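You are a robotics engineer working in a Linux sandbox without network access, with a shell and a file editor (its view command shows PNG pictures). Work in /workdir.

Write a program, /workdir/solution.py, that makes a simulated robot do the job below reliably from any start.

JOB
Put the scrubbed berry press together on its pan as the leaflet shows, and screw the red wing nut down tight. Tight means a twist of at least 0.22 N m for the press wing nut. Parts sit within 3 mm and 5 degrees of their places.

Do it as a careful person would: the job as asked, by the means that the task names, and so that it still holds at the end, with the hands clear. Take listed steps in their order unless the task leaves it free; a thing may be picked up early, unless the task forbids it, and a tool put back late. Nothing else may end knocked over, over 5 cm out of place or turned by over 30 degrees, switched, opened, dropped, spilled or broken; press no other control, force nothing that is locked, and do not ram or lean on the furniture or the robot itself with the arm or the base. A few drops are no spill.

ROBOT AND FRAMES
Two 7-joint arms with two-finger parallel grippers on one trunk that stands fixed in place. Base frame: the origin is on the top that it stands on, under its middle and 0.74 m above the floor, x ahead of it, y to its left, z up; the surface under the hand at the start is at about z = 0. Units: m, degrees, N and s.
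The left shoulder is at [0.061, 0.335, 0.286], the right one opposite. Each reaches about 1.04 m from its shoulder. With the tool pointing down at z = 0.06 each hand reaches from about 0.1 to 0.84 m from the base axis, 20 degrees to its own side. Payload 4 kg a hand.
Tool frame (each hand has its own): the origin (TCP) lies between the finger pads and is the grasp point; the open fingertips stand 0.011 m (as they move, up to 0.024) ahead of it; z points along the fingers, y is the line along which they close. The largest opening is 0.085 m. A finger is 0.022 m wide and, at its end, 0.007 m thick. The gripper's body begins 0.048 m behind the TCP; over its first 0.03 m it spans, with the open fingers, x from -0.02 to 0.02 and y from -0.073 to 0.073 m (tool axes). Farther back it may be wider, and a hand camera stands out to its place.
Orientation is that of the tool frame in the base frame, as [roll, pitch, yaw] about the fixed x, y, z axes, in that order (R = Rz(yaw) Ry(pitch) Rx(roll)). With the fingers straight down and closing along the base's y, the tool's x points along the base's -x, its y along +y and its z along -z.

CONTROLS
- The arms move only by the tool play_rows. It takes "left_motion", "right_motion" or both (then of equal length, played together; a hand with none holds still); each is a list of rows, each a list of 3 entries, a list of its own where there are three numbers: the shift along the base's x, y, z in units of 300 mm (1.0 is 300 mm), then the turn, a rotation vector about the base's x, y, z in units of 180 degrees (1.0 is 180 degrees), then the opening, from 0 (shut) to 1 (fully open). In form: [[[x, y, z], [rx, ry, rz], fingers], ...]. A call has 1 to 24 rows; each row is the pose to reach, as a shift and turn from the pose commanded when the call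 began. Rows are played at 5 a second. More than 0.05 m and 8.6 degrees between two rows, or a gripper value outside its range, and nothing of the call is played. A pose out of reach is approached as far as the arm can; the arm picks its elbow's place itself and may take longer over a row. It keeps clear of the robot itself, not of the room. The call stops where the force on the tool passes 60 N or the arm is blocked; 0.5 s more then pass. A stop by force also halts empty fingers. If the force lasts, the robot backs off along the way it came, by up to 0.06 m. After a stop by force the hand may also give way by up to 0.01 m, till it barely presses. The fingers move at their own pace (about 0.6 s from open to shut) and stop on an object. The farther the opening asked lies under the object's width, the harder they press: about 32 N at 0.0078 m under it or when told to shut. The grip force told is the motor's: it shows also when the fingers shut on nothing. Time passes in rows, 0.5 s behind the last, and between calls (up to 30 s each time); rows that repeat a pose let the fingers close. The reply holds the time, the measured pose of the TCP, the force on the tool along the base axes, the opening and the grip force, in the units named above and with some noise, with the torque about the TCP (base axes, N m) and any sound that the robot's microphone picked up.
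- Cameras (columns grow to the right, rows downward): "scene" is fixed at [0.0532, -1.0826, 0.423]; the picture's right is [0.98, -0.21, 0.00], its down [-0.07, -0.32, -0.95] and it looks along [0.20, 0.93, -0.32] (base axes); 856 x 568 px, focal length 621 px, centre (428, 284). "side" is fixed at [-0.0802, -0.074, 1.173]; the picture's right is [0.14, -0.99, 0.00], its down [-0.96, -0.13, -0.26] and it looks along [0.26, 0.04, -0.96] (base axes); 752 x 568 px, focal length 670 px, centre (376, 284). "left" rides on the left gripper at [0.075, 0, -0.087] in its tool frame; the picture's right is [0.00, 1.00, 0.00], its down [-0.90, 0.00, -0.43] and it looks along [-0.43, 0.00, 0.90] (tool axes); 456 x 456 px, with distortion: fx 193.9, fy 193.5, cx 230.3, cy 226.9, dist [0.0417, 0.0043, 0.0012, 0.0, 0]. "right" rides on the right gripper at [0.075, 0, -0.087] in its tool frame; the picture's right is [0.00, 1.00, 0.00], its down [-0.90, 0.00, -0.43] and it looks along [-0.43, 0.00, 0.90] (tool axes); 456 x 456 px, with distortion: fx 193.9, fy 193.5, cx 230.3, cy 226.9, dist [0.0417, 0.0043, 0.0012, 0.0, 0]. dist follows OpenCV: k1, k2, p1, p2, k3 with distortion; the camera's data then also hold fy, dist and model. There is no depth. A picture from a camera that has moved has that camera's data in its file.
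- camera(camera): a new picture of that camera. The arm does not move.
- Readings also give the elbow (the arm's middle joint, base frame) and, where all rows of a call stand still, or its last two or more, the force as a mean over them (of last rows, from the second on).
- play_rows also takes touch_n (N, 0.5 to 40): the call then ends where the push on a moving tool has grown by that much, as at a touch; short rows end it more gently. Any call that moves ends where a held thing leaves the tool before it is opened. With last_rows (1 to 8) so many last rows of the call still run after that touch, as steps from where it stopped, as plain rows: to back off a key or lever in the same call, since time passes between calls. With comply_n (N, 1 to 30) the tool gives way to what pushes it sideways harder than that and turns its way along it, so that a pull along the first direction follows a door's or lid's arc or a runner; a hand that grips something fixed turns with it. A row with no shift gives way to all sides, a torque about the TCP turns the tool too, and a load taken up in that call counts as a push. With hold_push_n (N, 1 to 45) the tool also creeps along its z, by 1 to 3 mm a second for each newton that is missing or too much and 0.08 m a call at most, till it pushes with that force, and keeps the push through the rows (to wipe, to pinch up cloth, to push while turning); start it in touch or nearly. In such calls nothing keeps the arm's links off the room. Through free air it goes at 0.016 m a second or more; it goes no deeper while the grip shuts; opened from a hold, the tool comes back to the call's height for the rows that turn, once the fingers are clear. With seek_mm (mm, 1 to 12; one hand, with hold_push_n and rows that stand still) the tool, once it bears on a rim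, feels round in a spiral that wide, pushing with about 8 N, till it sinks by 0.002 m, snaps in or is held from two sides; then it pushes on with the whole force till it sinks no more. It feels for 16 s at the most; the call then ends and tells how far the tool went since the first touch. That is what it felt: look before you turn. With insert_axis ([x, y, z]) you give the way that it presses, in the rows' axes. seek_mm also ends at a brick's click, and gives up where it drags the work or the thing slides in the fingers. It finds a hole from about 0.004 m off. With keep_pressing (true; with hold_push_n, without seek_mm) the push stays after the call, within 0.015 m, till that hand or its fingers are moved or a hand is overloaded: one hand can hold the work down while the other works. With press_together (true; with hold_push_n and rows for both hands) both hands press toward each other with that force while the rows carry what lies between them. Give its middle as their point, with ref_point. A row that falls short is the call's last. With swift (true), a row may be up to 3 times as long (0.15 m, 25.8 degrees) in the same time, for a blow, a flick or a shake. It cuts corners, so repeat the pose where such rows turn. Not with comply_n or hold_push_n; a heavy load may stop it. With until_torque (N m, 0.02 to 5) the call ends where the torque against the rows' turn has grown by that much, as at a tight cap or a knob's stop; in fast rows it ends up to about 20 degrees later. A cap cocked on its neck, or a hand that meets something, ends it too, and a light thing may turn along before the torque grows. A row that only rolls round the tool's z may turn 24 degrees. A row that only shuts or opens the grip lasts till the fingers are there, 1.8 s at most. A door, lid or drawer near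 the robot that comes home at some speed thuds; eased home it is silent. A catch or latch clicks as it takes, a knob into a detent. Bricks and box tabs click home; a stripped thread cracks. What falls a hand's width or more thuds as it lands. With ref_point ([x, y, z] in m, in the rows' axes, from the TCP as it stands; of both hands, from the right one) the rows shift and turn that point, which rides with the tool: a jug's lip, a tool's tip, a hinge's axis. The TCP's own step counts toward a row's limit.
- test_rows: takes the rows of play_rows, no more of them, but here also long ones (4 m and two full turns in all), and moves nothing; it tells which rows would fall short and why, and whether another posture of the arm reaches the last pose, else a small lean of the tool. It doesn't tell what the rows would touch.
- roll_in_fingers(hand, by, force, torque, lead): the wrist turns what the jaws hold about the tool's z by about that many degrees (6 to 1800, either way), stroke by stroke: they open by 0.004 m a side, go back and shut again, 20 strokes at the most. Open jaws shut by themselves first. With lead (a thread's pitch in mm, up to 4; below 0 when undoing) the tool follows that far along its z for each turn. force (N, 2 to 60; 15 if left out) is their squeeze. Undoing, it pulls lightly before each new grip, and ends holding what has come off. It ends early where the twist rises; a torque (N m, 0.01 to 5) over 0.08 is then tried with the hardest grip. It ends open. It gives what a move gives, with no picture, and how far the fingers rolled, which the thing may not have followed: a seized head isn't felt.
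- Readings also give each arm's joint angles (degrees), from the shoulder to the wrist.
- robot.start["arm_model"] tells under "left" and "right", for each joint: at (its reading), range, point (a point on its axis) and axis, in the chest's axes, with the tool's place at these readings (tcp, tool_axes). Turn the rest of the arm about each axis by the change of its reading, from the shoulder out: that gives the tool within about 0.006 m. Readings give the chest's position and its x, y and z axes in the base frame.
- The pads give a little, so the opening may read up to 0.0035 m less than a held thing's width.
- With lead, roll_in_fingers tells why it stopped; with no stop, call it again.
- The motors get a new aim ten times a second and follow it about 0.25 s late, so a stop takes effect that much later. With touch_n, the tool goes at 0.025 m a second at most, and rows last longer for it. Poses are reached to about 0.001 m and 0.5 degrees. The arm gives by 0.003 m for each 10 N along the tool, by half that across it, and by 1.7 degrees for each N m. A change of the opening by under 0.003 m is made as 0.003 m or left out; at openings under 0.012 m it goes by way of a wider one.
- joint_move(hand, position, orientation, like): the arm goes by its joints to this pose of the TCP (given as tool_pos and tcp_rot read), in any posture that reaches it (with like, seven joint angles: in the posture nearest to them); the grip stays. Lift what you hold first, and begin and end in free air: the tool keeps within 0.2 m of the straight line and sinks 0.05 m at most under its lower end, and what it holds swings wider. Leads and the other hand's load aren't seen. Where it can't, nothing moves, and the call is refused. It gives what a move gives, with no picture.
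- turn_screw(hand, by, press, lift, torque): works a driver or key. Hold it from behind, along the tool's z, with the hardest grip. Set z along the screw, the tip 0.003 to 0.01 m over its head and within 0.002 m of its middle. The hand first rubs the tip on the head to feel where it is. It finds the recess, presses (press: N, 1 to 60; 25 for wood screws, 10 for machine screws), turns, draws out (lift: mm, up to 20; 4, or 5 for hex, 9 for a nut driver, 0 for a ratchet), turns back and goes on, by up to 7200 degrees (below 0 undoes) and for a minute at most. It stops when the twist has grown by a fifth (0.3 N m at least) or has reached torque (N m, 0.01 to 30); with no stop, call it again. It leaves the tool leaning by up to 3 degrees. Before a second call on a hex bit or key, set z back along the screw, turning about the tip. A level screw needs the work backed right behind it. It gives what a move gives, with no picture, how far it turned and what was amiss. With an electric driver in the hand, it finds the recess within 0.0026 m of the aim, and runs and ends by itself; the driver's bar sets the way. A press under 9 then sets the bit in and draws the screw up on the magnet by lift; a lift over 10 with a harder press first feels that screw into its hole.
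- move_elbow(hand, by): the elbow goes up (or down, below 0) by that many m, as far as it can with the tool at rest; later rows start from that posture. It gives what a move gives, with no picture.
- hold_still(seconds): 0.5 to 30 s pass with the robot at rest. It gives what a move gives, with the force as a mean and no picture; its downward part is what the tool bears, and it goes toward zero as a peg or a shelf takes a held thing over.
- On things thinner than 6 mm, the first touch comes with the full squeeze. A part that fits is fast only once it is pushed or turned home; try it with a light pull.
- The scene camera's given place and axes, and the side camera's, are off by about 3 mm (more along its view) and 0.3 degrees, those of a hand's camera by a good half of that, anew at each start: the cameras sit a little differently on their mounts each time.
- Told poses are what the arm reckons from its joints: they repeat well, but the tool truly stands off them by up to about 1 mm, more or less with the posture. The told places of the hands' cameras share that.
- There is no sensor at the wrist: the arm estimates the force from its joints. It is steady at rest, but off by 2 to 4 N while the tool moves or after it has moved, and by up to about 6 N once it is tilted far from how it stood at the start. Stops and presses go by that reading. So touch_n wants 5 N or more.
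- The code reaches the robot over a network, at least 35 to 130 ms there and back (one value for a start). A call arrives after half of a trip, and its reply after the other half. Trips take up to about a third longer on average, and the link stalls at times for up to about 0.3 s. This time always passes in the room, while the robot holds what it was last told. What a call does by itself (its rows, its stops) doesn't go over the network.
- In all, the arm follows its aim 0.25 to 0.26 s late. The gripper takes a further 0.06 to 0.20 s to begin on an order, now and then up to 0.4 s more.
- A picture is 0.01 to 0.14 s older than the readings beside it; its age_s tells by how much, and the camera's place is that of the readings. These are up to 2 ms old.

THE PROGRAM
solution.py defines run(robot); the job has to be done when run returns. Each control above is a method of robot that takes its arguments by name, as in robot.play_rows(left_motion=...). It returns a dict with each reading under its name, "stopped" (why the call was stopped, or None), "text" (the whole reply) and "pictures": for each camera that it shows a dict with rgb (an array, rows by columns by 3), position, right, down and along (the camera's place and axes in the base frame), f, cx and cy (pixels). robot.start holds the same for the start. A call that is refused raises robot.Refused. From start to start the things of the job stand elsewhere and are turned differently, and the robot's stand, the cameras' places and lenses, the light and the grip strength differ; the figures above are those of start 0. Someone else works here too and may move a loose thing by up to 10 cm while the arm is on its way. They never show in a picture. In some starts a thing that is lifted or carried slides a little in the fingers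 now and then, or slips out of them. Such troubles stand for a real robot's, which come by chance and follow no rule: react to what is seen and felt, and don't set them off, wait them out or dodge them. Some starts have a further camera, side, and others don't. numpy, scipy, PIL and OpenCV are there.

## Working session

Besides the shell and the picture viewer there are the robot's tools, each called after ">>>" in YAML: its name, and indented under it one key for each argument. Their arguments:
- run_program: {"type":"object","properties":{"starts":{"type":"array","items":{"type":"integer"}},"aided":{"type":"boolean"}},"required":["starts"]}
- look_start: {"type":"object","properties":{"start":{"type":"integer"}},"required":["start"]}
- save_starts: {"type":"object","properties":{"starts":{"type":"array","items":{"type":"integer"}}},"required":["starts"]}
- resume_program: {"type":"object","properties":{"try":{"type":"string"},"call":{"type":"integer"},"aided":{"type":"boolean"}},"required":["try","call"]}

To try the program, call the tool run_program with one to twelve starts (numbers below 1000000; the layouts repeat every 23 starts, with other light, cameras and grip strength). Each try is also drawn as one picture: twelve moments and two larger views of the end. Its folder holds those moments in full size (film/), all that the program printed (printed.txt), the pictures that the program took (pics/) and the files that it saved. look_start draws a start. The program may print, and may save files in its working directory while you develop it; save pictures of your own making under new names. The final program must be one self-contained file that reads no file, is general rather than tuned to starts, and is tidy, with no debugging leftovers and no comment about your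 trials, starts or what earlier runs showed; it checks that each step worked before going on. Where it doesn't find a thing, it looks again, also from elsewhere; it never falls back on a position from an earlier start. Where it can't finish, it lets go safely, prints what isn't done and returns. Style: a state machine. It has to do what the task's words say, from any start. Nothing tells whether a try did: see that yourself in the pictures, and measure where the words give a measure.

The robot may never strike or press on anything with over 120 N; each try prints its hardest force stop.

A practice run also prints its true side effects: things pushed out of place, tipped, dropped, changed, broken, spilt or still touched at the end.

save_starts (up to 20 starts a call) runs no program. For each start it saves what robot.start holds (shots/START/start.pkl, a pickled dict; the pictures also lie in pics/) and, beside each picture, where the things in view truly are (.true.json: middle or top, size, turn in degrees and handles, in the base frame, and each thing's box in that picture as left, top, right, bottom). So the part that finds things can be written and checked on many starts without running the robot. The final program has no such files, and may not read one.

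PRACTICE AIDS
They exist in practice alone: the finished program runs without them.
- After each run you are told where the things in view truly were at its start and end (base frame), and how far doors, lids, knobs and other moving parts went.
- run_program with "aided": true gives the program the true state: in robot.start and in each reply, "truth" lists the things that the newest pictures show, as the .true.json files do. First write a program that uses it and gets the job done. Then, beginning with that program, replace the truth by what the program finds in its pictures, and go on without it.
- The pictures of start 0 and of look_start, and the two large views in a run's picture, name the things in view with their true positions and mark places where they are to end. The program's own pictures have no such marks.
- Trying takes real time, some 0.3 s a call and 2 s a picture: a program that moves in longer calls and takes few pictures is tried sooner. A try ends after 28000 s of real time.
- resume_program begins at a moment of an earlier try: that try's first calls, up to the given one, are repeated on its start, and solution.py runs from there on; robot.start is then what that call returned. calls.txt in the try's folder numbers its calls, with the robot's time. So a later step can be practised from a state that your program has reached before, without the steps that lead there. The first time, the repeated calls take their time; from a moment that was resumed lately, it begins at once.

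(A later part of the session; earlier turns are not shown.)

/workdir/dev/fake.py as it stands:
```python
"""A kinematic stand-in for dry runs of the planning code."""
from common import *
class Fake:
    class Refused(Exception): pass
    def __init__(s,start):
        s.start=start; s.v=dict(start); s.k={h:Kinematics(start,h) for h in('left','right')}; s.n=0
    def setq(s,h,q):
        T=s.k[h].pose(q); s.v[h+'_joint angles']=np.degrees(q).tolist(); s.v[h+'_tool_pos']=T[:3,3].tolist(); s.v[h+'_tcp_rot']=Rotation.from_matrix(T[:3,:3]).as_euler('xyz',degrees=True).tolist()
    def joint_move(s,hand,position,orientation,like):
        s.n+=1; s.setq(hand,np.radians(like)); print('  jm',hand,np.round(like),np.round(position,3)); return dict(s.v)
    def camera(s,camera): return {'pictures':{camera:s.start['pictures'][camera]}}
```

```bash
cd /workdir; cat src/j_job.py; cat dev/hook.py
```

```text
# ---------------------------------------------------------------- the job

OPEN_HAND = hand_spheres(FULL_OPENING)
APPROACH_PLAY = 0.02
RELEASE_PLAY = 0.008
SEATED_WITHIN = 0.007
TIGHTENING_TORQUE = 0.45
SETBACKS_PER_SEAT = 10


@dataclass(eq=False)
class Part(Body):
    kind: Kind = None
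    seat: Seat = None

    def spheres(self, hold):
        """The part as spheres in the frame of the tool, which has the pose hold in the part's frame."""
        points = self.shape.points[::len(self.shape.points) // 90 + 1] * [1, 1, 0.95] + [0, 0, 0.001]
        return np.pad(apply(inverse(hold), points), ((0, 0), (0, 1)), constant_values=0.001)


@dataclass(eq=False)
class Task:
    """One trip of a part to a seat. While the part is gripped, hold is the tool's pose in the part's frame."""
    part: Part
    seat: Seat
    arm: Arm
    grip: Grip
    way: Way
    hold: np.ndarray = None


class Job:
    """The state machine. Each state is a method that returns the next state, or raises a Setback."""

    def __init__(self, robot):
        self.readings = Readings(robot)
        self.arms = [Arm(self.readings, hand) for hand in ("left", "right")]
        self.world = self.rack = self.task = self.active = None
        self.parts, self.pans, self.parked = [], {}, {}
        self.setbacks = 0

    def run(self):
        state = self.survey
        while state:
            try:
                state = state()
            except Setback as setback:
                print(f"Setback in {state.__name__}: {setback}")
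                self.setbacks += 1
                state = self.recover if self.setbacks < SETBACKS_PER_SEAT else None

    @property
    def open_seats(self):
        return [seat for seat in SEATS if not any(part.seat is seat for part in self.parts)]

    # ------------------------------------------------------------ getting about

    def travel(self, arm, posture, carried=OPEN_HAND):
        if self.active not in (None, arm):
            self.park(self.active)
        self.active = arm
        for via in self.world.route(arm, posture, carried):
            arm.swing(via)

    def park(self, arm):
        if arm not in self.parked:
            y = arm.side * max(0.3, arm.side * self.world.pan.pose[1, 3] + 0.43)
            goals = np.array([shift(0.3, y, 0.42) @ aimed(azimuth) for azimuth in range(0, 360, 30)])
            self.parked[arm] = self.world.best_posture(arm, goals, OPEN_HAND)
        self.travel(arm, self.parked[arm])
        self.world.resting[arm], self.active = arm.body(), None

    def look_from(self, arms, eye, azimuths=range(0, 360, 30), tilts=(10, 25)):
        """A view from the point eye by the first of the arms that gets there, in a list; else an empty list."""
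        for arm in arms:
            goals = np.array([aimed(azimuth, tilt) for azimuth in azimuths for tilt in tilts])
            goals[:, :3, 3] = eye - goals[:, :3, :3] @ arm.lens.mount[:3, 3]
            posture = self.world.best_posture(arm, goals, OPEN_HAND)
            if posture is not None:
                self.travel(arm, posture)
                return [arm.look()]
        return []

    # ------------------------------------------------------------ planning

    def way_to_seat(self, arm, seat, grip, hold, start):
        turns = STRAINER.turns if seat.any_turn else seat.kind.turns
        ways = [Way(end, False) for end in self.world.pan.pose @ seat.pose @ turns @ hold]
        if seat is SEATS[-1] and angle_between(ways[0].end[:3, 2], -UP) > 12:
            return None
        return self.world.best_way(arm, ways, [(hand_spheres(grip.width + RELEASE_PLAY), ())], start)

    def way_to_part(self, arm, part, grip):
        slants = (False,) if part.kind is STAVE else (False, True)
        ways = [Way(end, slanting) for end in part.pose @ part.kind.turns @ grip.pose for slanting in slants]
        loads = [(hand_spheres(grip.width + APPROACH_PLAY), ()),
                 (part.spheres(grip.pose), (part, self.rack) if part.kind is STAVE else (part,))]
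        return self.world.best_way(arm, ways, loads, arm.posture)

    def free_spots(self, part):
        """Seats on the bare bench, the roomiest and nearest first."""
        centre = self.world.pan.pose[:3, 3]
        points = grid((0.38, 0.0), (0.2, 0.48), 0.04, 0.03).reshape(-1, 3)
        room = np.min([body.distance(points) for body in self.world.occluders(part)], axis=0) - part.shape.radius
        merits = np.minimum(room, 0.1) - 0.05 * length(points - part.middle) - 0.05 * length(points - centre)
        return [Seat(part.kind, inverse(self.world.pan.pose) @ shift(*points[best, :2]), 0.0, any_turn=True)
                for best in np.argsort(-merits)[:4] if room[best] > 0.02]

    def best_task(self, picks, seats):
        """The best of the picks, each (cost, part, arm, grip, way), that also leads to one of the seats, or None."""
        best_cost, best = np.inf, None
        for cost, part, arm, grip, way in sorted(picks, key=lambda pick: pick[0]):
            for seat in seats(part) if cost + 0.4 < best_cost else ():
                onward = self.way_to_seat(arm, seat, grip, grip.pose, way.top)
                if onward and cost + onward.cost < best_cost:
                    best_cost, best = cost + onward.cost, Task(part, seat, arm, grip, way)
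        return best

    # ------------------------------------------------------------ looking

    def sight(self, part, view):
        """Corrects the part's place by the view; tells whether it is still there."""
        others = self.world.occluders(part)
        found = best_placement(part.shape, [part.pose], 0.004, 0.001, [view], others)
        found = refined(found, [view], (0.002, 0.002, 0, 0, 0, 3 * bool(part.kind.period)), others)
        seen = support(found, [view], others)[0] > part.kind.sure
        if seen:
            part.pose = found.pose
        return seen

    def measure(self):
        """Takes the held part's place in the hand from a picture; gives the pan as the same picture shows it."""
        task = self.task
        view = task.arm.look()
        held, _ = measured_in_hand(Body(task.part.shape, view.tool @ inverse(task.hold)), view, task.grip.pad)
        task.hold = inverse(held.pose) @ view.tool
        return refined(self.pans[task.arm], [view], (0.0005, 0.0005, 0.0003, 0, 0, 0.1), self.world.things + [held],
                       reaches=(2.5, 2))

    # ------------------------------------------------------------ the states

    def survey(self):
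        views = [arm.first_view for arm in self.arms]
        for view in views:
            learn_cast(view)
        self.world = world = World(self.arms, find_pan(views))
        centre = world.pan.pose[:3, 3]
        unknown = Body(Shape(Block((0.25, 0.9, 0.27), shift(0.34, 0.1, 0.135))), shift(*centre))
        world.furniture.append(unknown)
        self.park(self.arms[1])
        views = []
        for arm in self.arms:
            outward, near = heading(centre - arm.kinematics.shoulder), []
            for swing, tilt, height, back in ((-110, 0, 0.33, 0.06), (-40, 15, 0.4, 0), (40, 0, 0.33, 0.06), (110, 15, 0.4, 0)):
                azimuth = outward + swing * arm.side
                eye = centre + apply(turn("z", azimuth), (back, 0, height))
                near += self.look_from([arm], eye, azimuth + np.array([-10, 0, 10]), [tilt])
            world.pan = self.pans[arm] = facing_outlet(calibrate(arm.lens, world.pan, near), near)
            views += near
            for x, y in ((-0.15, 0.2), (0.1, 0.2), (0.13, 0.42), (-0.07, 0.45)):
                views += self.look_from([arm], centre + [x, arm.side * y, 0.42])
        world.furniture.remove(unknown)
        world.furniture.append(find_leaflet(views, world.pan))
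        for kind, count in ((FULL_RACK, 1), (PRESS_PLATE, 1), (NUT, 1), (COLLAR, 1), (SPACER, 3), (HOOP, 1),
                            (DRAIN_PLATE, 1), (STRAINER, 1)):
            found = candidates(kind, views, centre + [0.04, 0, 0], (0.4, 0.6), world.occluders(), count + 2)[:count]
            if kind is FULL_RACK:
                self.rack = Body(RACK, found[0][1].pose)
                world.things.append(self.rack)
                parts = [Part(STAVE.shape, self.rack.pose @ slot, STAVE) for slot in SLOTS]
            else:
                parts = [Part(kind.shape, body.pose, kind) for _, body in found]
            self.parts += parts
            world.things += parts
        return self.choose

    def choose(self):
        """Plans the trip that fills the next seat, or else one that puts its part where it can be gripped anew."""
        if not self.open_seats:
            return self.finish
        seat, picks = self.open_seats[0], []
        for part in (part for part in self.parts if part.kind is seat.kind and not part.seat):
            for (rank, grip), arm in itertools.product(enumerate(seat.kind.grips), self.arms):
                way = self.way_to_part(arm, part, grip)
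                if way:
                    picks.append((way.cost + 0.2 * rank + 0.3 * (arm is not self.active), part, arm, grip, way))
        self.task = self.best_task(picks, lambda part: [seat]) or self.best_task(picks, self.free_spots)
        if not self.task:
            raise Setback(f"no grip on the {seat.kind.name}")
        return self.approach

    def approach(self):
        """Brings the open fingers about the part, looking at it on the way."""
        part, arm, way = self.task.part, self.task.arm, self.task.way
        self.travel(arm, way.top)
        hold, rise = inverse(part.pose) @ way.end, max(0.06, 0.135 - way.end[2, 3])
        arm.grip = FULL_OPENING
        arm.go(*way.between(1, rise), pause=1)
        for lower in (0.045, 0.0, 0.0):
            if not self.sight(part, arm.look()):
                arm.go(*way.between(rise, 1))
                return self.search
            way.end, arm.grip = part.pose @ hold, self.task.grip.width + APPROACH_PLAY
            if rise > lower and arm.feel(way.at(rise), *way.between(rise, lower)):
                raise Setback(f"the hand met something on its way to the {part.kind.name}")
            rise = lower
        if length(way.end[:3, 3] - arm.pose[:3, 3]) > 0.001:
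            arm.aim = arm.pose
            arm.go(way.end, pause=1)
        return self.grasp

    def grasp(self):
        task = self.task
        task.arm.set_opening(0)
        if abs(task.arm.opening - task.grip.width) > 0.004:
            raise Setback(f"the {task.part.kind.name} is not between the fingers")
        x, _, z = apply(inverse(task.way.end), task.arm.pose[:3, 3])
        task.hold = inverse(task.part.pose) @ task.way.end @ shift(x, 0, z)
        self.world.things.remove(task.part)
        task.arm.go(*task.way.between(0, 0.04), stride=0.01)
        task.arm.go(*task.way.between(0.04, 1))
        return self.carry

    def carry(self):
        """Brings the held part to just over its guide and lines it up."""
        task, arm, seat = self.task, self.task.arm, self.task.seat
        way = self.way_to_seat(arm, seat, task.grip, task.hold, arm.posture)
        if not way:
            raise Setback(f"no way to the seat of the {seat.kind.name}")
        if seat is SEATS[-1]:
            way.top[6] = np.radians(160)
            way.end = shift(z=way.end[2, 3] - HOVER) @ arm.kinematics.pose(way.top)
        task.way = way
        self.travel(arm, way.top, np.vstack([hand_spheres(task.grip.width), task.part.spheres(task.hold)]))
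        place = seat.pose @ turn("z", heading((inverse(self.world.pan.pose @ seat.pose) @ way.end @ inverse(task.hold))[:2, 0]))
        entry = seat.entry - seat.pose[2, 3]
        arm.go(way.at(entry + 0.04), pause=1)
        for rise in (entry + 0.018, entry + 0.008):
            way.end = self.measure().pose @ place @ task.hold
            arm.settle(way.at(rise), inverse(task.hold)[:3, 3])
        return self.start_thread if seat is SEATS[-1] else self.insert

    def insert(self):
        """Lowers the part until it rests on its seat. Where it catches on a rim, the hand feels for the opening."""
        arm, way = self.task.arm, self.task.way
        for attempt in range(4):
            before = arm.pose[2, 3]
            arm.feel(shift(z=way.end[2, 3] - 0.006 - before) @ arm.aim)
            if arm.pose[2, 3] - way.end[2, 3] < SEATED_WITHIN:
                return self.release
            if attempt < 2:
                arm.seek()
        raise Setback(f"the {self.task.part.kind.name} did not go home")

    def release(self):
        task, arm = self.task, self.task.arm
        task.part.pose = task.way.end @ inverse(task.hold)
        arm.set_opening(task.grip.width + RELEASE_PLAY)
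        task.hold = None
        self.world.things.append(task.part)
        arm.go(shift(z=0.04) @ arm.aim, stride=0.01)
        arm.grip = min(task.grip.width + 0.03, FULL_OPENING)
        arm.go(shift(z=0.03) @ arm.aim, pause=1)
        return self.check

    def check(self):
        """Makes sure from a picture that the part has stayed where it was put."""
        task = self.task
        self.sight(task.part, task.arm.look())
        task.arm.go(task.way.at(1))
        if task.seat in SEATS:
            task.part.seat, self.setbacks = task.seat, 0
        return self.choose

    def start_thread(self):
        arm, way = self.task.arm, self.task.way
        arm.feel(shift(z=way.end[2, 3] - arm.pose[2, 3]) @ arm.aim, force=6)
        return self.screw

    def screw(self):
        task, arm = self.task, self.task.arm
        for stroke in range(24):
            why = arm.twist(np.degrees(arm.posture[6]) + 90, hold_push_n=4, until_torque=TIGHTENING_TORQUE)
            if why:
                break
            arm.set_opening(task.grip.width + 0.012)
            arm.aim = arm.pose
            arm.go(shift(z=0.028) @ arm.aim, stride=0.015)
            arm.twist(-180)
            arm.feel(shift(z=-0.028) @ arm.aim)
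            arm.set_opening(0)
        arm.readings.call("hold_still", seconds=1)
        return self.release

    def search(self):
        """Looks for a part that is not where it was thought to be."""
        part = self.task.part
        if part in self.world.things:
            self.world.things.remove(part)
        centre, views = part.middle * [1, 1, 0], []
        arms = sorted(self.arms, key=lambda arm: arm is not self.task.arm)
        for azimuth in (0, 120, 240):
            views += self.look_from(arms, centre + apply(turn("z", azimuth), (0.07, 0, 0.36)))
        found = candidates(part.kind, views, centre, 0.16, self.world.occluders(), 3)
        if not found or found[0][0] < part.kind.sure:
            self.setbacks = 99
            raise Setback(f"the {part.kind.name} was not found")
        part.pose = found[0][1].pose
        self.world.things.append(part)
        return self.choose

    def recover(self):
        """Takes the hand up into free air, and goes on from what it still holds."""
        task, arm = self.task, self.active
        if not task:
            return None
        held = task.hold is not None and abs(arm.opening - task.grip.width) < 0.004
        if not held:
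            if task.hold is not None:
                task.part.pose, task.hold = arm.pose @ inverse(task.hold), None
            arm.set_opening(task.grip.width + RELEASE_PLAY)
        if arm.pose[2, 3] < HOVER:
            arm.aim = arm.pose
            arm.go(shift(z=HOVER - arm.pose[2, 3]) @ arm.aim, stride=0.015)
        return self.carry if held else self.search

    def finish(self):
        self.park(self.active)
        print("The press is put together and its wing nut is tight.")


def run(robot):
    Job(robot).run()


# ---- dev hook
import pickle as _pickle, time as _time, traceback as _tb
np.set_printoptions(precision=4, suppress=True, linewidth=220)
_L = {'r': {}, 'n': 0, 'sup': None}
def _wrap(owner, name, after=None, before=None):
    f = owner[name] if isinstance(owner, dict) else getattr(owner, name, None)
    if f is None: return
    def g(*a, **k):
        b = before(*a, **k) if before else None
        out = f(*a, **k)
        if after: after(b, out, *a, **k)
        return out
    g.__name__ = name
    if isinstance(owner, dict): owner[name] = g
    else: setattr(owner, name, g)
def _mm(v): return np.round(np.array(v) * 1e3, 1).tolist()
def _truth(body):
    T = _L['r'].get('truth')
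    if not T: return None
    t = min(T, key=lambda t: length(np.array(t['centre']) - body.middle))
    return t if length(np.array(t['centre']) - body.middle) < 0.03 else None
def _err(body, R=np.eye(3)):
    t = _truth(body)
    return ('err', _mm((body.middle - t['centre']) @ R), 'tilt', t['tilt']) if t else ()
def _sight(b, out, job, part, *a, **k):
    print('@%d sight' % _L['n'], part.kind.name, out, np.round(_L['sup'], 2).tolist(), _mm((part.pose - b)[:2, 3]), *_err(part))
def _inhand(b, out, body, view, *a, **k):
    c = difference(out[0].pose @ shift(*body.shape.middle), body.pose @ shift(*body.shape.middle)).reshape(2, 3) @ view.tool[:3, :3]
    print('@%d inhand' % _L['n'], _mm(c[0]), round(c[1, 1], 1), round(out[1], 2), *_err(out[0], view.tool[:3, :3]))
def _measure(b, out, job):
    print('      pan', _mm((out.pose - job.pans[job.task.arm].pose)[:3, 3]))
def _choose(b, out, job):
    t = job.task
    if t and out and out.__name__ == 'approach':
        print('@%d CHOOSE' % _L['n'], t.part.kind.name, SEATS.index(t.seat) if t.seat in SEATS else 'ASIDE', t.arm.hand, 'grip', t.part.kind.grips.index(t.grip), 'slant', int(t.way.slanting), 'cost', round(t.way.cost, 1), _mm(t.part.pose[:2, 3]), 'cpu', round(_time.process_time()))
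def _release(job):
    print('@%d release' % _L['n'], job.task.part.kind.name, 'off', _mm(job.task.arm.pose[:3, 3] - job.task.way.end[:3, 3]))
def _cands(b, out, kind, *a, **k):
    print('@%d found' % _L['n'], kind.name, [(round(float(c[0]), 2), np.round(c[1].pose[:2, 3], 3).tolist()) for c in out])
if 'Job' in globals():
    _wrap(globals(), 'support', lambda b, out, *a, **k: _L.update(sup=out))
    _wrap(globals(), 'measured_in_hand', _inhand); _wrap(globals(), 'candidates', _cands)
    _wrap(Job, 'sight', _sight, lambda job, part, *a, **k: part.pose.copy()); _wrap(Job, 'measure', _measure); _wrap(Job, 'choose', _choose)
    _wrap(Job, 'release', None, _release); _wrap(Arm, 'seek', lambda *a: print('@%d SEEK' % _L['n'], _L['r'].get('stopped')))
class _Logged:
    def __init__(s, robot):
        s.robot, s.start, s.Refused, s.n = robot, robot.start, robot.Refused, 0
        s.f = open('log.pkl', 'wb'); _pickle.dump(('start', {}, robot.start), s.f); s.t0 = _time.time()
    def __getattr__(s, name):
        def call(**kw):
            s.n += 1; t = _time.time()
            try:
                r = getattr(s.robot, name)(**kw)
            except s.robot.Refused as e:
                _pickle.dump((name, kw, str(e)), s.f); print('   #%d' % s.n, name, 'REFUSED', e); raise
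            _pickle.dump((name, kw, r), s.f); s.f.flush(); _L['r'] = r; _L['n'] = s.n
            h = kw.get('hand') or kw.get('camera') or ('left' if 'left_motion' in kw else 'right')
            o = {k: v for k, v in kw.items() if not k.endswith('motion') and k not in ('hand', 'position', 'orientation')}
            if 'like' in o: o['like'] = np.round(o['like']).astype(int).tolist()
            if h + '_tool_pos' in r:
                known = set(s.start) | {'truth'}
                extra = {k: v for k, v in r.items() if k not in known and 'mean' not in k and 'joints allow' not in k}
                print('   #%d %.1fs(%d)' % (s.n, r['time_s'], _time.time() - s.t0), name[:5], h[0], len(kw.get(h + '_motion', '')), o or '', r[h + '_tool_pos'], r[h + '_tcp_rot'], 'F', r[h + '_wrist_force'], 'T', r[h + '_ft_torque'],
                      'w', r[h + '_gripper_width'], r[h + '_grip_force'], 'q', np.round(r[h + '_joint angles']).astype(int).tolist(), r['stopped'] or '', extra or '', list(r['pictures']) or '')
            else:
                print('   #%d' % s.n, name, o, '' if name == 'camera' else r['text'][:300])
            return r
        return call
_run = run
def run(robot):
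    try:
        _run(_Logged(robot))
    except Exception:
        print(_tb.format_exc())
    print('cpu', _time.process_time())
    print('\n' * 3000)
```

```bash
cd /workdir; cat dev/common.py dev/replay.py dev/held.py dev/plan_all.py dev/sheet.py; wc dev/fake.py
```

```text
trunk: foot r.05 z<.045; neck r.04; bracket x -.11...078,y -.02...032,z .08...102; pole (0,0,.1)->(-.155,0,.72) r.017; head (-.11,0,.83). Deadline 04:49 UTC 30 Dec
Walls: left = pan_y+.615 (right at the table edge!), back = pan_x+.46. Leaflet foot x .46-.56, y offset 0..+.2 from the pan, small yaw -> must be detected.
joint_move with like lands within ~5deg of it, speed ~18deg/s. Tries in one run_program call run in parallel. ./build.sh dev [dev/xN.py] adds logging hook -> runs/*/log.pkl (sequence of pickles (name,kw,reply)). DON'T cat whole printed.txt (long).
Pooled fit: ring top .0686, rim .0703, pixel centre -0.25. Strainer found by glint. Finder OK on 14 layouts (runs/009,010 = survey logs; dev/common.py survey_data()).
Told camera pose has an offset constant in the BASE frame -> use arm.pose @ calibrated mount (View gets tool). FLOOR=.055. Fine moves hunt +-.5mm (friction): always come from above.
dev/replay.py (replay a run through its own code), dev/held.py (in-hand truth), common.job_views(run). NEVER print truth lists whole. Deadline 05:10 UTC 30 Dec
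import sys,pickle,glob,json,time,os
sys.path.insert(0,'/workdir/dev')
exec(''.join(open(f).read() for f in sorted(glob.glob('/workdir/src/*.py'))),globals())
from sheet import sheet
from geo import ld,plane,ortho,onz
np.set_printoptions(precision=4,suppress=True,linewidth=200)
def overlay(view,bodies,scale=3,crop=None,others=(),col=(0,255,255)):
    im=cv2.resize(np.clip(view.image,0,255).astype(np.uint8),None,fx=scale,fy=scale,interpolation=cv2.INTER_CUBIC)
    m=cv2.resize(view.clear,None,fx=scale,fy=scale)<0.5; im[m,2]=np.minimum(255,im[m,2].astype(int)+40)
    for b in bodies:
        e=b.visible_edges(view,[o for o in others if o is not b])
        for u in view.project(apply(b.pose,e[:,:3])): cv2.circle(im,tuple(((u+.5)*scale-.5).round().astype(int).tolist()),1 if scale>2 else 0,col,-1)
    if crop:
        c=(view.project(bodies[0].middle)*scale).astype(int); h=crop*scale//2
        im=np.pad(im,((2*h,2*h),(2*h,2*h),(0,0))); c=np.clip(c,-h,456*scale+h)+2*h; im=im[c[1]-h:c[1]+h,c[0]-h:c[0]+h]
    return im
def records(run):
    out=[]
    with open(f'{run}/log.pkl','rb') as f:
        while True:
            try: out.append(pickle.load(f))
            except (EOFError,pickle.UnpicklingError): return out
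def survey_data(run):
    """calibrated views of a survey run (x2)"""
    R=records(run); st=R[0][2]
    class Rb: start=st
    rd=Readings(Rb); arms={h:Arm(rd,h) for h in('left','right')}
    fv=[a.first_view for a in arms.values()]
    for v in fv: learn_cast(v)
    pan=find_pan(fv); V={h:[] for h in arms}
    last=st
    for n,kw,r in R[1:]:
        if 'left_tool_pos' in r: last=r
        if n=='camera': V[kw['camera']].append(View(r['pictures'][kw['camera']],arms[kw['camera']].lens,toolpose(last,kw['camera']),0.085))
    P=[calibrate(arms[h].lens,pan,V[h][:4]) for h in arms]
    s=int(run.split('start')[-1])
    tr=json.load(open(f'/workdir/shots/{s%23}/pics/000_left.true.json'))['things']
    return arms,P,V,tr
SURVEYS=sorted(glob.glob('/workdir/runs/009_*')+glob.glob('/workdir/runs/010_*'),key=lambda r:int(r.split('start')[-1]))
KIND={'outlet strainer':STRAINER,'drain plate':DRAIN_PLATE,'wooden press plate':PRESS_PLATE,'spacer block':SPACER,'thrust collar':COLLAR,'oak stave':STAVE,'basket hoop':HOOP} if 'STRAINER' in globals() else {}
def true_body(t):
    return Body(KIND[t['name']].shape,shift(t['centre'][0],t['centre'][1],t['foot_top_z'][0])@turn('z',t['yaw']))
def toolpose(r,h):
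    T=shift(*r[h+'_tool_pos']); T[:3,:3]=Rotation.from_euler('xyz',r[h+'_tcp_rot'],degrees=True).as_matrix(); return T
def job_views(run,cal={'left':None,'right':None}):
    """all views of a job run, with calibrated lenses: arms, pans, [(call index, hand, view, last readings)]"""
    R=[r for r in records(run) if r[0]!='note']; st=R[0][2]
    class Rb: start=st
    rd=Readings(Rb); arms={h:Arm(rd,h) for h in('left','right')}
    fv=[a.first_view for a in arms.values()]
    for v in fv: learn_cast(v)
    pan=find_pan(fv); V=[]; last=st
    for i,(n,kw,r) in enumerate(R):
        if isinstance(r,dict) and 'left_tool_pos' in r: last=r
        if n=='camera':
            h=kw['camera']; V.append((i,h,View(r['pictures'][h],arms[h].lens,toolpose(last,h),min(.085,last[h+'_gripper_width'])),{**last,'truth':r.get('truth')}))
    P={h:calibrate(arms[h].lens,pan,[v for _,g,v,_ in V if g==h][:4]) for h in arms}
    return arms,P,V
"""Replays a run's log through that run's own program; patch(ns) may wrap its functions."""
import sys,pickle,io,contextlib,types
sys.path.insert(0,'/workdir/dev')
import common
class End(BaseException): pass
class Replay:
    class Refused(Exception): pass
    def __init__(s,run,until=10**9):
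        s.R=[r for r in common.records(run) if r[0]!='note']; s.start=s.R[0][2]; s.i=0; s.until=until; s.last=s.start
    def __getattr__(s,name):
        def call(**kw):
            s.i+=1
            if s.i>=len(s.R) or s.i>s.until: raise End
            n,k,r=s.R[s.i]
            if n!=name: print('DIVERGED',s.i,n,name,file=sys.stderr); raise End
            if isinstance(r,str): raise s.Refused(r)
            s.last=r
            return r
        return call
def replay(run,patch,until=10**9,quiet=True):
    src=open(run+'/solution.py').read().split('# ---- dev hook')[0]
    m=types.ModuleType('sol'); sys.modules['sol']=m; ns=m.__dict__; exec(compile(src,run+'/solution.py','exec'),ns)
    rb=Replay(run,until); patch(ns,rb)
    with contextlib.redirect_stdout(io.StringIO() if quiet else sys.stdout):
        try: ns['run'](rb)
        except (End,ns['Setback']): pass
    return ns,rb
"""troubles by the truth (aided runs): slides in the hand, slips, moved things"""
from common import *
for run in sys.argv[1:]:
    print('==',run); last=None; i=-1; prev=None
    for (n,kw,r) in records(run):
        if n=='note': continue
        i+=1
        if not isinstance(r,dict) or 'left_tool_pos' not in r or 'truth' not in r: continue
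        if 'left the tool' in (r.get('stopped') or ''):
            h='left' if 'left hand' in r['stopped'] else 'right'
            print(i,'SLIP',last and last[0],r[h+'_tool_pos'],n,r['stopped'][:20],[(t['centre'],t['tilt']) for t in r['truth'] if last and t['name']==last[0] and length(np.array(t['centre'][:2])-r[h+'_tool_pos'][:2])<0.04], 'sound' in r['text'] and r['text'][-100:])
        held=False
        for h in('left','right'):
            if r[h+'_grip_force']>10 and r[h+'_gripper_width']>0.002:
                held=True
                T=toolpose(r,h); t=min(r['truth'],key=lambda t:length(np.array(t['centre'])-T[:3,3]))
                p=apply(inverse(T),t['centre'])*1e3
                if last is None: last=t['name'],p,r[h+'_gripper_width'],T[2,3]
                elif last[0]==t['name'] and length((p-last[1])[[0,2]])>2.3:
                    print(i,n[:5],t['name'],'slid',np.round(p-last[1],1),'tilt',t['tilt'],'z',round(last[3],3),round(T[2,3],3),'down',np.round(T[2,:3]*-1,2),'w',last[2],r[h+'_gripper_width'],kw.get('touch_n',''),kw.get('seek_mm','')); last=t['name'],p,r[h+'_gripper_width'],T[2,3]
                else: last=(*last[:3],T[2,3])
        if not held:
            if prev is not None and last is None:
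                for t in r['truth']:
                    same=[u for u in prev['truth'] if u['name']==t['name']]
                    if same and len(same)==len([u for u in r['truth'] if u['name']==t['name']]):
                        d=min(length(np.array(u['centre'])-t['centre']) for u in same)
                        if d>0.008:
                            h='left' if 'left_motion' in kw or kw.get('hand')=='left' else 'right'
                            o=min(same,key=lambda u:length(np.array(u['centre'])-t['centre']))
                            print(i,n[:5],'MOVED',t['name'],o['centre'],t['centre'],round(d,3),'yaw',o['yaw'],t['yaw'],'tilt',t['tilt'],'tool',prev[h+'_tool_pos'],r[h+'_tool_pos'])
            last=None
        prev=r
"""dry planning over the layouts"""
from fake import *
import io,contextlib
for s in map(int,sys.argv[1:]):
    st=pickle.load(open(f'/workdir/shots/{s}/start.pkl','rb')); f=Fake(st)
    j=Job(f); views=[a.first_view for a in j.arms]
    for v in views: learn_cast(v)
    j.world=w=World(j.arms,find_pan(views)); lf=find_leaflet(views,w.pan)
    if lf: w.furniture.append(lf)
    tr=json.load(open(f'/workdir/shots/{s}/pics/000_left.true.json'))['things']
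    j.parts=[Part(KIND[t['name']].shape,true_body(t).pose,KIND[t['name']]) for t in tr]
    S=[p for p in j.parts if p.kind is STAVE]; p=S[0].pose.copy(); p[:3,3]=np.mean([b.pose[:3,3] for b in S],0)*[1,1,0]; j.rack=Body(RACK,p)
    w.things+=j.parts+[j.rack]; line=f'{s} lf={lf is not None} '; t0=time.time()
    with contextlib.redirect_stdout(io.StringIO()):
        j.park(j.arms[1]); j.park(j.arms[0])
        for n in range(24):
            seat=j.open_seats[0]
            if seat.kind is NUT: break
            try:
                j.choose(); t=j.task; part,arm=t.part,t.arm; j.travel(arm,t.way.top); hold=inverse(part.pose)@t.way.end
                w.things.remove(part); back=j.way_to_seat(arm,t.seat,t.grip,hold,arm.posture); j.travel(arm,back.top,np.vstack([hand_spheres(t.grip.width),part.spheres(hold)])); w.things.append(part)
                line+=f'{seat.kind.name[:3]}:{t.way.cost:.1f}{arm.hand[0]}{part.kind.grips.index(t.grip)}{"s"*t.way.slanting}{"" if t.seat is seat else "[ASIDE]"} '
                part.pose=back.end@inverse(hold)
                if t.seat is seat: part.seat=seat
            except Setback as e:
                line+=f'[{e}] '; part=next(p for p in j.parts if p.kind is seat.kind and not p.seat); part.seat=seat; part.pose=w.pan.pose@seat.pose
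    print(line,f.n,round(time.time()-t0),flush=True)
import sys,pickle,cv2,numpy as np
def load(f):
    if f.endswith('.png'): return cv2.imread(f)[:,:,::-1]
    r=pickle.load(open(f,'rb')); return list(r['pictures'].values())[0]['rgb']
def sheet(ims,out,cols=4,scale=1,gamma=0.7,labels=None):
    L=[]
    for i,im in enumerate(ims):
        im=(255*(im/255.)**gamma).astype(np.uint8)
        im=cv2.resize(im,None,fx=scale,fy=scale,interpolation=cv2.INTER_CUBIC if scale>=1 else cv2.INTER_AREA)
        if L and im.shape!=L[0].shape: im=cv2.resize(im,L[0].shape[1::-1])
        cv2.putText(im,str(labels[i] if labels else i),(5,20),0,0.6,(255,255,0),2); L.append(im)
    while len(L)%cols: L.append(0*L[0])
    cv2.imwrite(out,np.vstack([np.hstack(L[i:i+cols]) for i in range(0,len(L),cols)])[:,:,::-1])
if __name__=='__main__':
    sheet([load(f) for f in sys.argv[4:]],sys.argv[1],int(sys.argv[2]),float(sys.argv[3]),labels=[f.split('/')[-1][:-4] for f in sys.argv[4:]])
 11  47 732 dev/fake.py
```

```bash
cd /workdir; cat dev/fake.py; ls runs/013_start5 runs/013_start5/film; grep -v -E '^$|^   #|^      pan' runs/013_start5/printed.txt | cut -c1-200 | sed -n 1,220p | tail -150
```

```text
"""A kinematic stand-in for dry runs of the planning code."""
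from common import *
class Fake:
    class Refused(Exception): pass
    def __init__(s,start):
        s.start=start; s.v=dict(start); s.k={h:Kinematics(start,h) for h in('left','right')}; s.n=0
    def setq(s,h,q):
        T=s.k[h].pose(q); s.v[h+'_joint angles']=np.degrees(q).tolist(); s.v[h+'_tool_pos']=T[:3,3].tolist(); s.v[h+'_tcp_rot']=Rotation.from_matrix(T[:3,:3]).as_euler('xyz',degrees=True).tolist()
    def joint_move(s,hand,position,orientation,like):
        s.n+=1; s.setq(hand,np.radians(like)); print('  jm',hand,np.round(like),np.round(position,3)); return dict(s.v)
    def camera(s,camera): return {'pictures':{camera:s.start['pictures'][camera]}}
runs/013_start5:
calls.txt
film
film.png
log.pkl
pics
printed.txt
solution.py

runs/013_start5/film:
00_0s.png
01_48s.png
02_75s.png
03_147s.png
04_211s.png
05_294s.png
06_365s.png
07_515s.png
08_731s.png
09_962s.png
10_1069s.png
11_1225s.png
@96 sight press plate True [0.88, 170.0] [-0.0, -0.0] err [-0.7, 0.2, 0.0] tilt 0
@103 inhand [-0.7, -0.2, 0.4] -0.0 0.89 err [-0.7, -0.6, 0.7] tilt 0
@106 inhand [0.1, -0.0, -0.1] 0.2 0.87 err [-1.3, -0.4, 0.4] tilt 0
@111 release press plate off [0.8, -0.0, -0.8]
@115 sight press plate True [0.92, 167.0] [0.4, -0.1] err [-0.7, -0.9, 0.1] tilt 0
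@116 CHOOSE spacer 3 right grip 0 slant 0 cost 0.6 [332.5, -186.2] cpu 38
@119 sight spacer True [0.88, 95.0] [0.1, -0.5] err [-0.4, -0.7, 0.0] tilt 0
@121 sight spacer True [0.89, 95.0] [0.7, 0.4] err [0.3, -0.3, 0.0] tilt 0
@123 sight spacer True [0.89, 108.0] [-0.1, -0.2] err [0.2, -0.5, 0.0] tilt 0
@129 inhand [-0.2, 0.2, 0.7] 2.0 0.79 err [-0.4, -0.6, 0.6] tilt 0
@133 inhand [0.2, -0.1, -0.3] -0.1 0.84 err [-0.9, -0.4, 0.2] tilt 2
@135 release spacer off [-0.4, -0.2, -0.7]
@139 sight spacer True [0.82, 67.0] [-0.4, -0.1] err [-0.1, -0.6, 0.1] tilt 0
@140 CHOOSE spacer 4 right grip 0 slant 0 cost 0.8 [228.8, -99.9] cpu 41
@143 sight spacer True [0.88, 95.0] [0.2, -0.6] err [-0.1, -0.5, 0.0] tilt 0
@145 sight spacer True [0.89, 95.0] [0.3, 0.3] err [0.3, -0.2, 0.0] tilt 0
@147 sight spacer True [0.88, 108.0] [0.4, -0.1] err [0.7, -0.3, 0.0] tilt 0
@153 inhand [0.0, 0.0, 0.7] 1.5 0.8 err [-0.6, -0.8, 0.5] tilt 0
@157 inhand [0.1, -0.0, -0.0] -0.1 0.84 err [-1.0, -1.0, 0.7] tilt 1
@160 release spacer off [-0.3, -0.3, -0.5]
@164 sight spacer True [0.88, 67.0] [0.2, -0.4] err [0.3, -0.2, -0.0] tilt 0
@165 CHOOSE spacer 5 left grip 1 slant 0 cost 1.3 [188.6, 1.1] cpu 42
@172 sight spacer True [0.9, 97.0] [0.5, -0.2] err [0.1, -0.2, 0.0] tilt 0
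@174 sight spacer True [0.9, 105.0] [0.4, -0.1] err [0.4, -0.3, 0.0] tilt 0
@176 sight spacer True [0.87, 108.0] [0.0, -0.1] err [0.5, -0.4, 0.0] tilt 0
@182 inhand [-1.0, 0.5, 0.7] -2.6 0.78 err [-0.7, 0.3, 0.9] tilt 0
@186 inhand [-0.4, 0.1, 0.5] -0.4 0.79 err [-1.3, 1.0, 1.1] tilt 3
@190 release spacer off [0.0, 0.2, -1.7]
@194 sight spacer True [0.86, 76.0] [0.1, 0.5] err [0.9, 0.1, 0.3] tilt 0
@195 CHOOSE stave 6 left grip 0 slant 0 cost 0.6 [469.2, 242.1] cpu 45
@199 sight stave True [0.66, 94.0] [0.8, 0.6] err [-0.1, -0.3, -0.5] tilt 0
@201 sight stave True [0.68, 96.0] [-0.2, 0.4] err [-0.3, 0.1, -0.5] tilt 0
@203 sight stave True [0.75, 96.0] [1.0, 0.0] err [0.7, 0.1, -0.5] tilt 0
@209 inhand [0.1, 0.2, -0.1] -0.7 0.79 err [0.1, 0.0, -0.1] tilt 0
@213 inhand [0.5, 0.2, -0.8] -0.4 0.81 err [1.4, 0.2, -1.0] tilt 1
@215 release stave off [0.7, -0.5, 1.1]
@219 sight stave True [0.84, 96.0] [0.2, -0.5] err [0.2, -0.1, -0.4] tilt 0
@220 CHOOSE stave 7 left grip 0 slant 0 cost 0.6 [423.2, 243.8] cpu 47
@223 sight stave True [0.66, 94.0] [0.7, 1.2] err [-0.0, 1.0, -0.5] tilt 0
@225 sight stave True [0.63, 96.0] [-0.0, -0.9] err [-0.1, 0.1, -0.5] tilt 0
@227 sight stave True [0.64, 96.0] [0.5, 0.7] err [0.4, 0.8, -0.5] tilt 0
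@235 inhand [-1.0, 0.5, 1.3] -0.0 0.83 err [-0.1, 1.1, 1.3] tilt 0
@238 inhand [-0.4, -0.1, 0.5] 0.2 0.88 err [-1.2, 0.4, 2.1] tilt 0
@241 release stave off [-0.3, -0.1, -1.7]
@245 sight stave True [0.8, 96.0] [-0.1, -0.1] err [-0.0, -0.6, -0.4] tilt 0
@246 CHOOSE stave 8 left grip 0 slant 0 cost 0.6 [471.5, 308.1] cpu 50
@249 sight stave True [0.81, 94.0] [-0.5, 0.3] err [-0.9, -0.7, -0.5] tilt 0
@251 sight stave True [0.83, 96.0] [0.3, 0.2] err [-0.7, -0.5, -0.5] tilt 0
@253 sight stave True [0.88, 96.0] [0.1, 1.1] err [-0.6, 0.6, -0.5] tilt 0
@260 inhand [-2.3, 0.2, -4.7] -5.4 0.83 err [-3.7, 0.5, -4.8] tilt 0
@264 inhand [-0.7, -0.0, 3.2] -4.3 0.63 err [-4.2, 0.0, -1.7] tilt 5
@269 SEEK None
@271 SEEK None
Setback in insert: the stave did not go home
@277 inhand [6.2, 0.1, -3.9] 2.9 0.83 err [-8.1, 0.3, 3.2] tilt 32
@280 inhand [4.9, 0.1, -2.4] 4.3 0.83 err [-3.7, 0.0, 1.2] tilt 29
@285 SEEK stopped in row 2 (left hand): it sank and bears again, or is held from two sides; the commanded pose is now the measured one
@287 SEEK None
@288 release stave off [17.0, -1.8, -1.1]
@292 sight stave True [0.77, 97.0] [-3.1, -3.4] err [-11.2, -1.3, -5.5] tilt 39
@293 CHOOSE stave 9 left grip 1 slant 0 cost 0.6 [377.2, 245.4] cpu 51
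@296 sight stave True [0.85, 96.0] [-0.0, 0.0] err [-0.8, -0.6, -0.5] tilt 0
@298 sight stave True [0.83, 96.0] [0.1, -0.6] err [-0.7, -1.2, -0.5] tilt 0
@300 sight stave True [0.84, 96.0] [0.1, 1.5] err [-0.7, 0.3, -0.5] tilt 0
@307 inhand [0.3, 0.5, 0.4] -0.3 0.83 err [-0.5, 0.7, 0.7] tilt 0
@309 inhand [-0.1, 0.1, 0.2] -0.1 0.85 err [-0.0, 1.0, 1.3] tilt 0
@311 release stave off [-0.2, -0.6, -0.6]
@315 sight stave True [0.84, 98.0] [-0.6, 0.7] err [-0.3, -0.5, -0.6] tilt 0
@316 CHOOSE stave 10 left grip 0 slant 0 cost 0.7 [425.5, 309.7] cpu 53
@319 sight stave True [0.68, 94.0] [1.3, 1.0] err [0.9, 0.7, -0.5] tilt 0
@321 sight stave True [0.66, 96.0] [-0.1, -0.3] err [0.8, 0.4, -0.5] tilt 0
@323 sight stave True [0.8, 96.0] [-0.3, -0.1] err [0.5, 0.3, -0.5] tilt 0
@329 inhand [-1.2, 0.5, -1.9] -6.0 0.7 err [-1.3, 0.3, -1.4] tilt 0
@333 inhand [-3.5, 0.0, 0.9] -4.0 0.68 err [-4.5, 0.5, -0.9] tilt 6
@338 SEEK stopped in row 2 (left hand): it sank and bears again, or is held from two sides; the commanded pose is now the measured one
@340 SEEK None
Setback in insert: the stave did not go home
@346 inhand [2.0, -0.1, -1.3] 3.3 0.85 err [-1.1, 0.6, -0.9] tilt 8
@350 inhand [-0.2, -0.1, 0.4] 0.4 0.84 err [-1.5, 0.4, -0.4] tilt 5
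@354 SEEK None
@356 SEEK None
Setback in insert: the stave did not go home
@362 inhand [1.3, 0.0, -2.8] 1.3 0.85 err [-0.6, 0.3, -1.1] tilt 6
@364 inhand [-0.4, -0.1, 0.7] 0.5 0.82 err [-1.1, -0.1, -0.5] tilt 5
@369 SEEK None
@371 SEEK None
Setback in insert: the stave did not go home
@377 inhand [1.8, 0.3, -7.2] -4.9 0.81 err [0.2, 0.6, -5.3] tilt 6
@381 inhand [-0.1, -0.1, 2.1] 2.1 0.85 err [-0.8, 0.3, -3.7] tilt 11
@384 SEEK None
@386 SEEK stopped in row 2 (left hand): it sank and bears again, or is held from two sides; the commanded pose is now the measured one
@387 release stave off [3.0, 8.0, 5.1]
@391 sight stave True [0.81, 96.0] [2.9, 4.4] err [0.7, -3.0, -3.3] tilt 10
@392 CHOOSE stave 11 left grip 0 slant 0 cost 0.7 [379.6, 311.3] cpu 55
@396 sight stave True [0.77, 94.0] [-0.6, 0.0] err [-1.0, -0.6, -0.5] tilt 0
@398 sight stave True [0.81, 96.0] [0.3, 0.1] err [-0.8, -0.5, -0.5] tilt 0
@400 sight stave True [0.85, 96.0] [0.3, 0.6] err [-0.5, 0.2, -0.5] tilt 0
@407 inhand [-2.4, 0.5, 0.3] -5.1 0.63 err [-2.2, 0.5, 0.8] tilt 0
@410 inhand [1.0, 0.0, -4.7] -5.4 0.68 err [-1.4, 0.9, -4.1] tilt 5
@415 SEEK None
@417 SEEK None
Setback in insert: the stave did not go home
@423 inhand [2.0, -0.2, -1.0] 5.2 0.74 err [1.5, 0.8, -3.2] tilt 9
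@425 inhand [0.1, 0.0, 1.3] 2.3 0.64 err [1.7, 0.2, -1.8] tilt 4
@429 release stave off [0.1, -0.5, 1.6]
@433 sight stave True [0.88, 53.0] [-0.6, 0.4] err [-0.0, -0.9, -0.4] tilt 0
@434 CHOOSE stave 12 left grip 1 slant 0 cost 0.8 [333.6, 313.0] cpu 56
@437 sight stave True [0.75, 75.0] [-0.4, -0.5] err [-0.8, -0.5, -0.5] tilt 0
@439 sight stave True [0.72, 70.0] [0.4, 0.1] err [-0.3, -0.4, -0.5] tilt 0
@441 sight stave True [0.82, 75.0] [-0.6, -1.4] err [-0.9, -1.8, -0.5] tilt 0
@448 inhand [-10.7, 0.2, -13.2] -9.1 0.66 err [-9.0, -0.1, -13.7] tilt 0
@452 inhand [11.2, 0.1, 7.6] 5.8 0.45 err [2.8, 0.9, -6.3] tilt 9
@456 release stave off [1.4, 0.1, 6.3]
@460 sight stave True [0.81, 68.0] [0.4, -0.2] err [0.6, -0.6, -0.4] tilt 0
@461 CHOOSE stave 13 left grip 0 slant 0 cost 0.9 [331.3, 247.0] cpu 56
@465 sight stave True [0.75, 94.0] [0.7, 0.2] err [-0.0, 0.2, -0.5] tilt 0
@467 sight stave True [0.74, 96.0] [-0.0, 0.3] err [-0.0, 0.5, -0.5] tilt 0
@469 sight stave True [0.76, 96.0] [0.1, -0.1] err [0.1, 0.4, -0.5] tilt 0
@476 inhand [-1.7, 0.4, 2.7] 0.9 0.75 err [-2.2, 0.5, 3.4] tilt 0
@480 inhand [0.1, 0.0, -0.1] 0.1 0.62 err [-1.5, 0.3, 2.6] tilt 1
@484 release stave off [-0.3, 0.4, -2.8]
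@488 sight stave True [0.79, 70.0] [0.2, 0.5] err [0.8, -0.5, -0.2] tilt 0
@489 CHOOSE hoop 14 left grip 4 slant 0 cost 1.0 [207.1, 550.0] cpu 57
@493 sight hoop True [0.76, 452.0] [0.2, -1.1] err [0.3, -0.2, 0.0] tilt 0
@495 sight hoop True [0.76, 499.0] [0.0, 0.0] err [0.3, -0.1, 0.0] tilt 0
@497 sight hoop True [0.66, 423.0] [-0.3, -0.3] err [-0.1, -0.4, 0.0] tilt 0
@504 inhand [3.1, 0.6, -3.0] 0.1 0.67 err [0.4, 0.8, -2.9] tilt 0
@508 inhand [0.0, 0.0, -0.1] 0.0 0.67 err [0.4, 0.2, -3.0] tilt 1
@513 SEEK stopped in row 2 (left hand): it sank and bears again, or is held from two sides; the commanded pose is now the measured one
@514 release hoop off [-0.4, -2.8, -1.2]
@518 sight hoop True [0.77, 430.0] [0.0, -0.9] err [0.5, -0.2, 2.4] tilt 0
@519 CHOOSE collar 15 left grip 0 slant 0 cost 0.5 [417.0, -112.6] cpu 59
@522 sight collar True [0.91, 94.0] [1.1, -0.5] err [0.1, -1.1, 0.0] tilt 0
@524 sight collar True [0.88, 110.0] [0.2, -0.1] err [0.3, -1.2, 0.0] tilt 0
@526 sight collar True [0.84, 115.0] [0.1, -0.2] err [0.4, -1.4, 0.0] tilt 0
@532 inhand [-3.7, 0.3, 4.2] -1.6 0.83 err [-2.9, 0.4, 4.2] tilt 0
@536 inhand [-0.9, -0.0, 1.4] -2.7 0.84 err [-4.1, 0.5, 5.4] tilt 2
@539 SEEK stopped in row 2 (left hand): it sank and bears again, or is held from two sides; the commanded pose is now the measured one
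@540 release collar off [-3.2, -1.2, -6.2]
@544 sight collar True [0.91, 78.0] [0.4, 0.4] err [0.9, -0.8, 0.2] tilt 0
@545 CHOOSE wing nut 16 right grip 0 slant 0 cost 0.7 [508.2, -310.6] cpu 59
@550 sight wing nut True [0.66, 171.0] [0.1, 0.7]
@552 sight wing nut True [0.7, 168.0] [0.8, -0.3]
@554 sight wing nut True [0.68, 172.0] [0.0, 0.1]
@561 inhand [0.7, -0.1, -0.3] 0.2 0.62
@564 inhand [-6.7, -0.0, 6.1] -2.0 0.68
@625 release wing nut off [1.3, 7.4, -13.7]
@629 sight wing nut False [0.26, 164.0] [0.0, 0.0] err [-0.6, 0.6, 20.3] tilt 0
The press is put together and its wing nut is tight.
cpu 60.204005555
```

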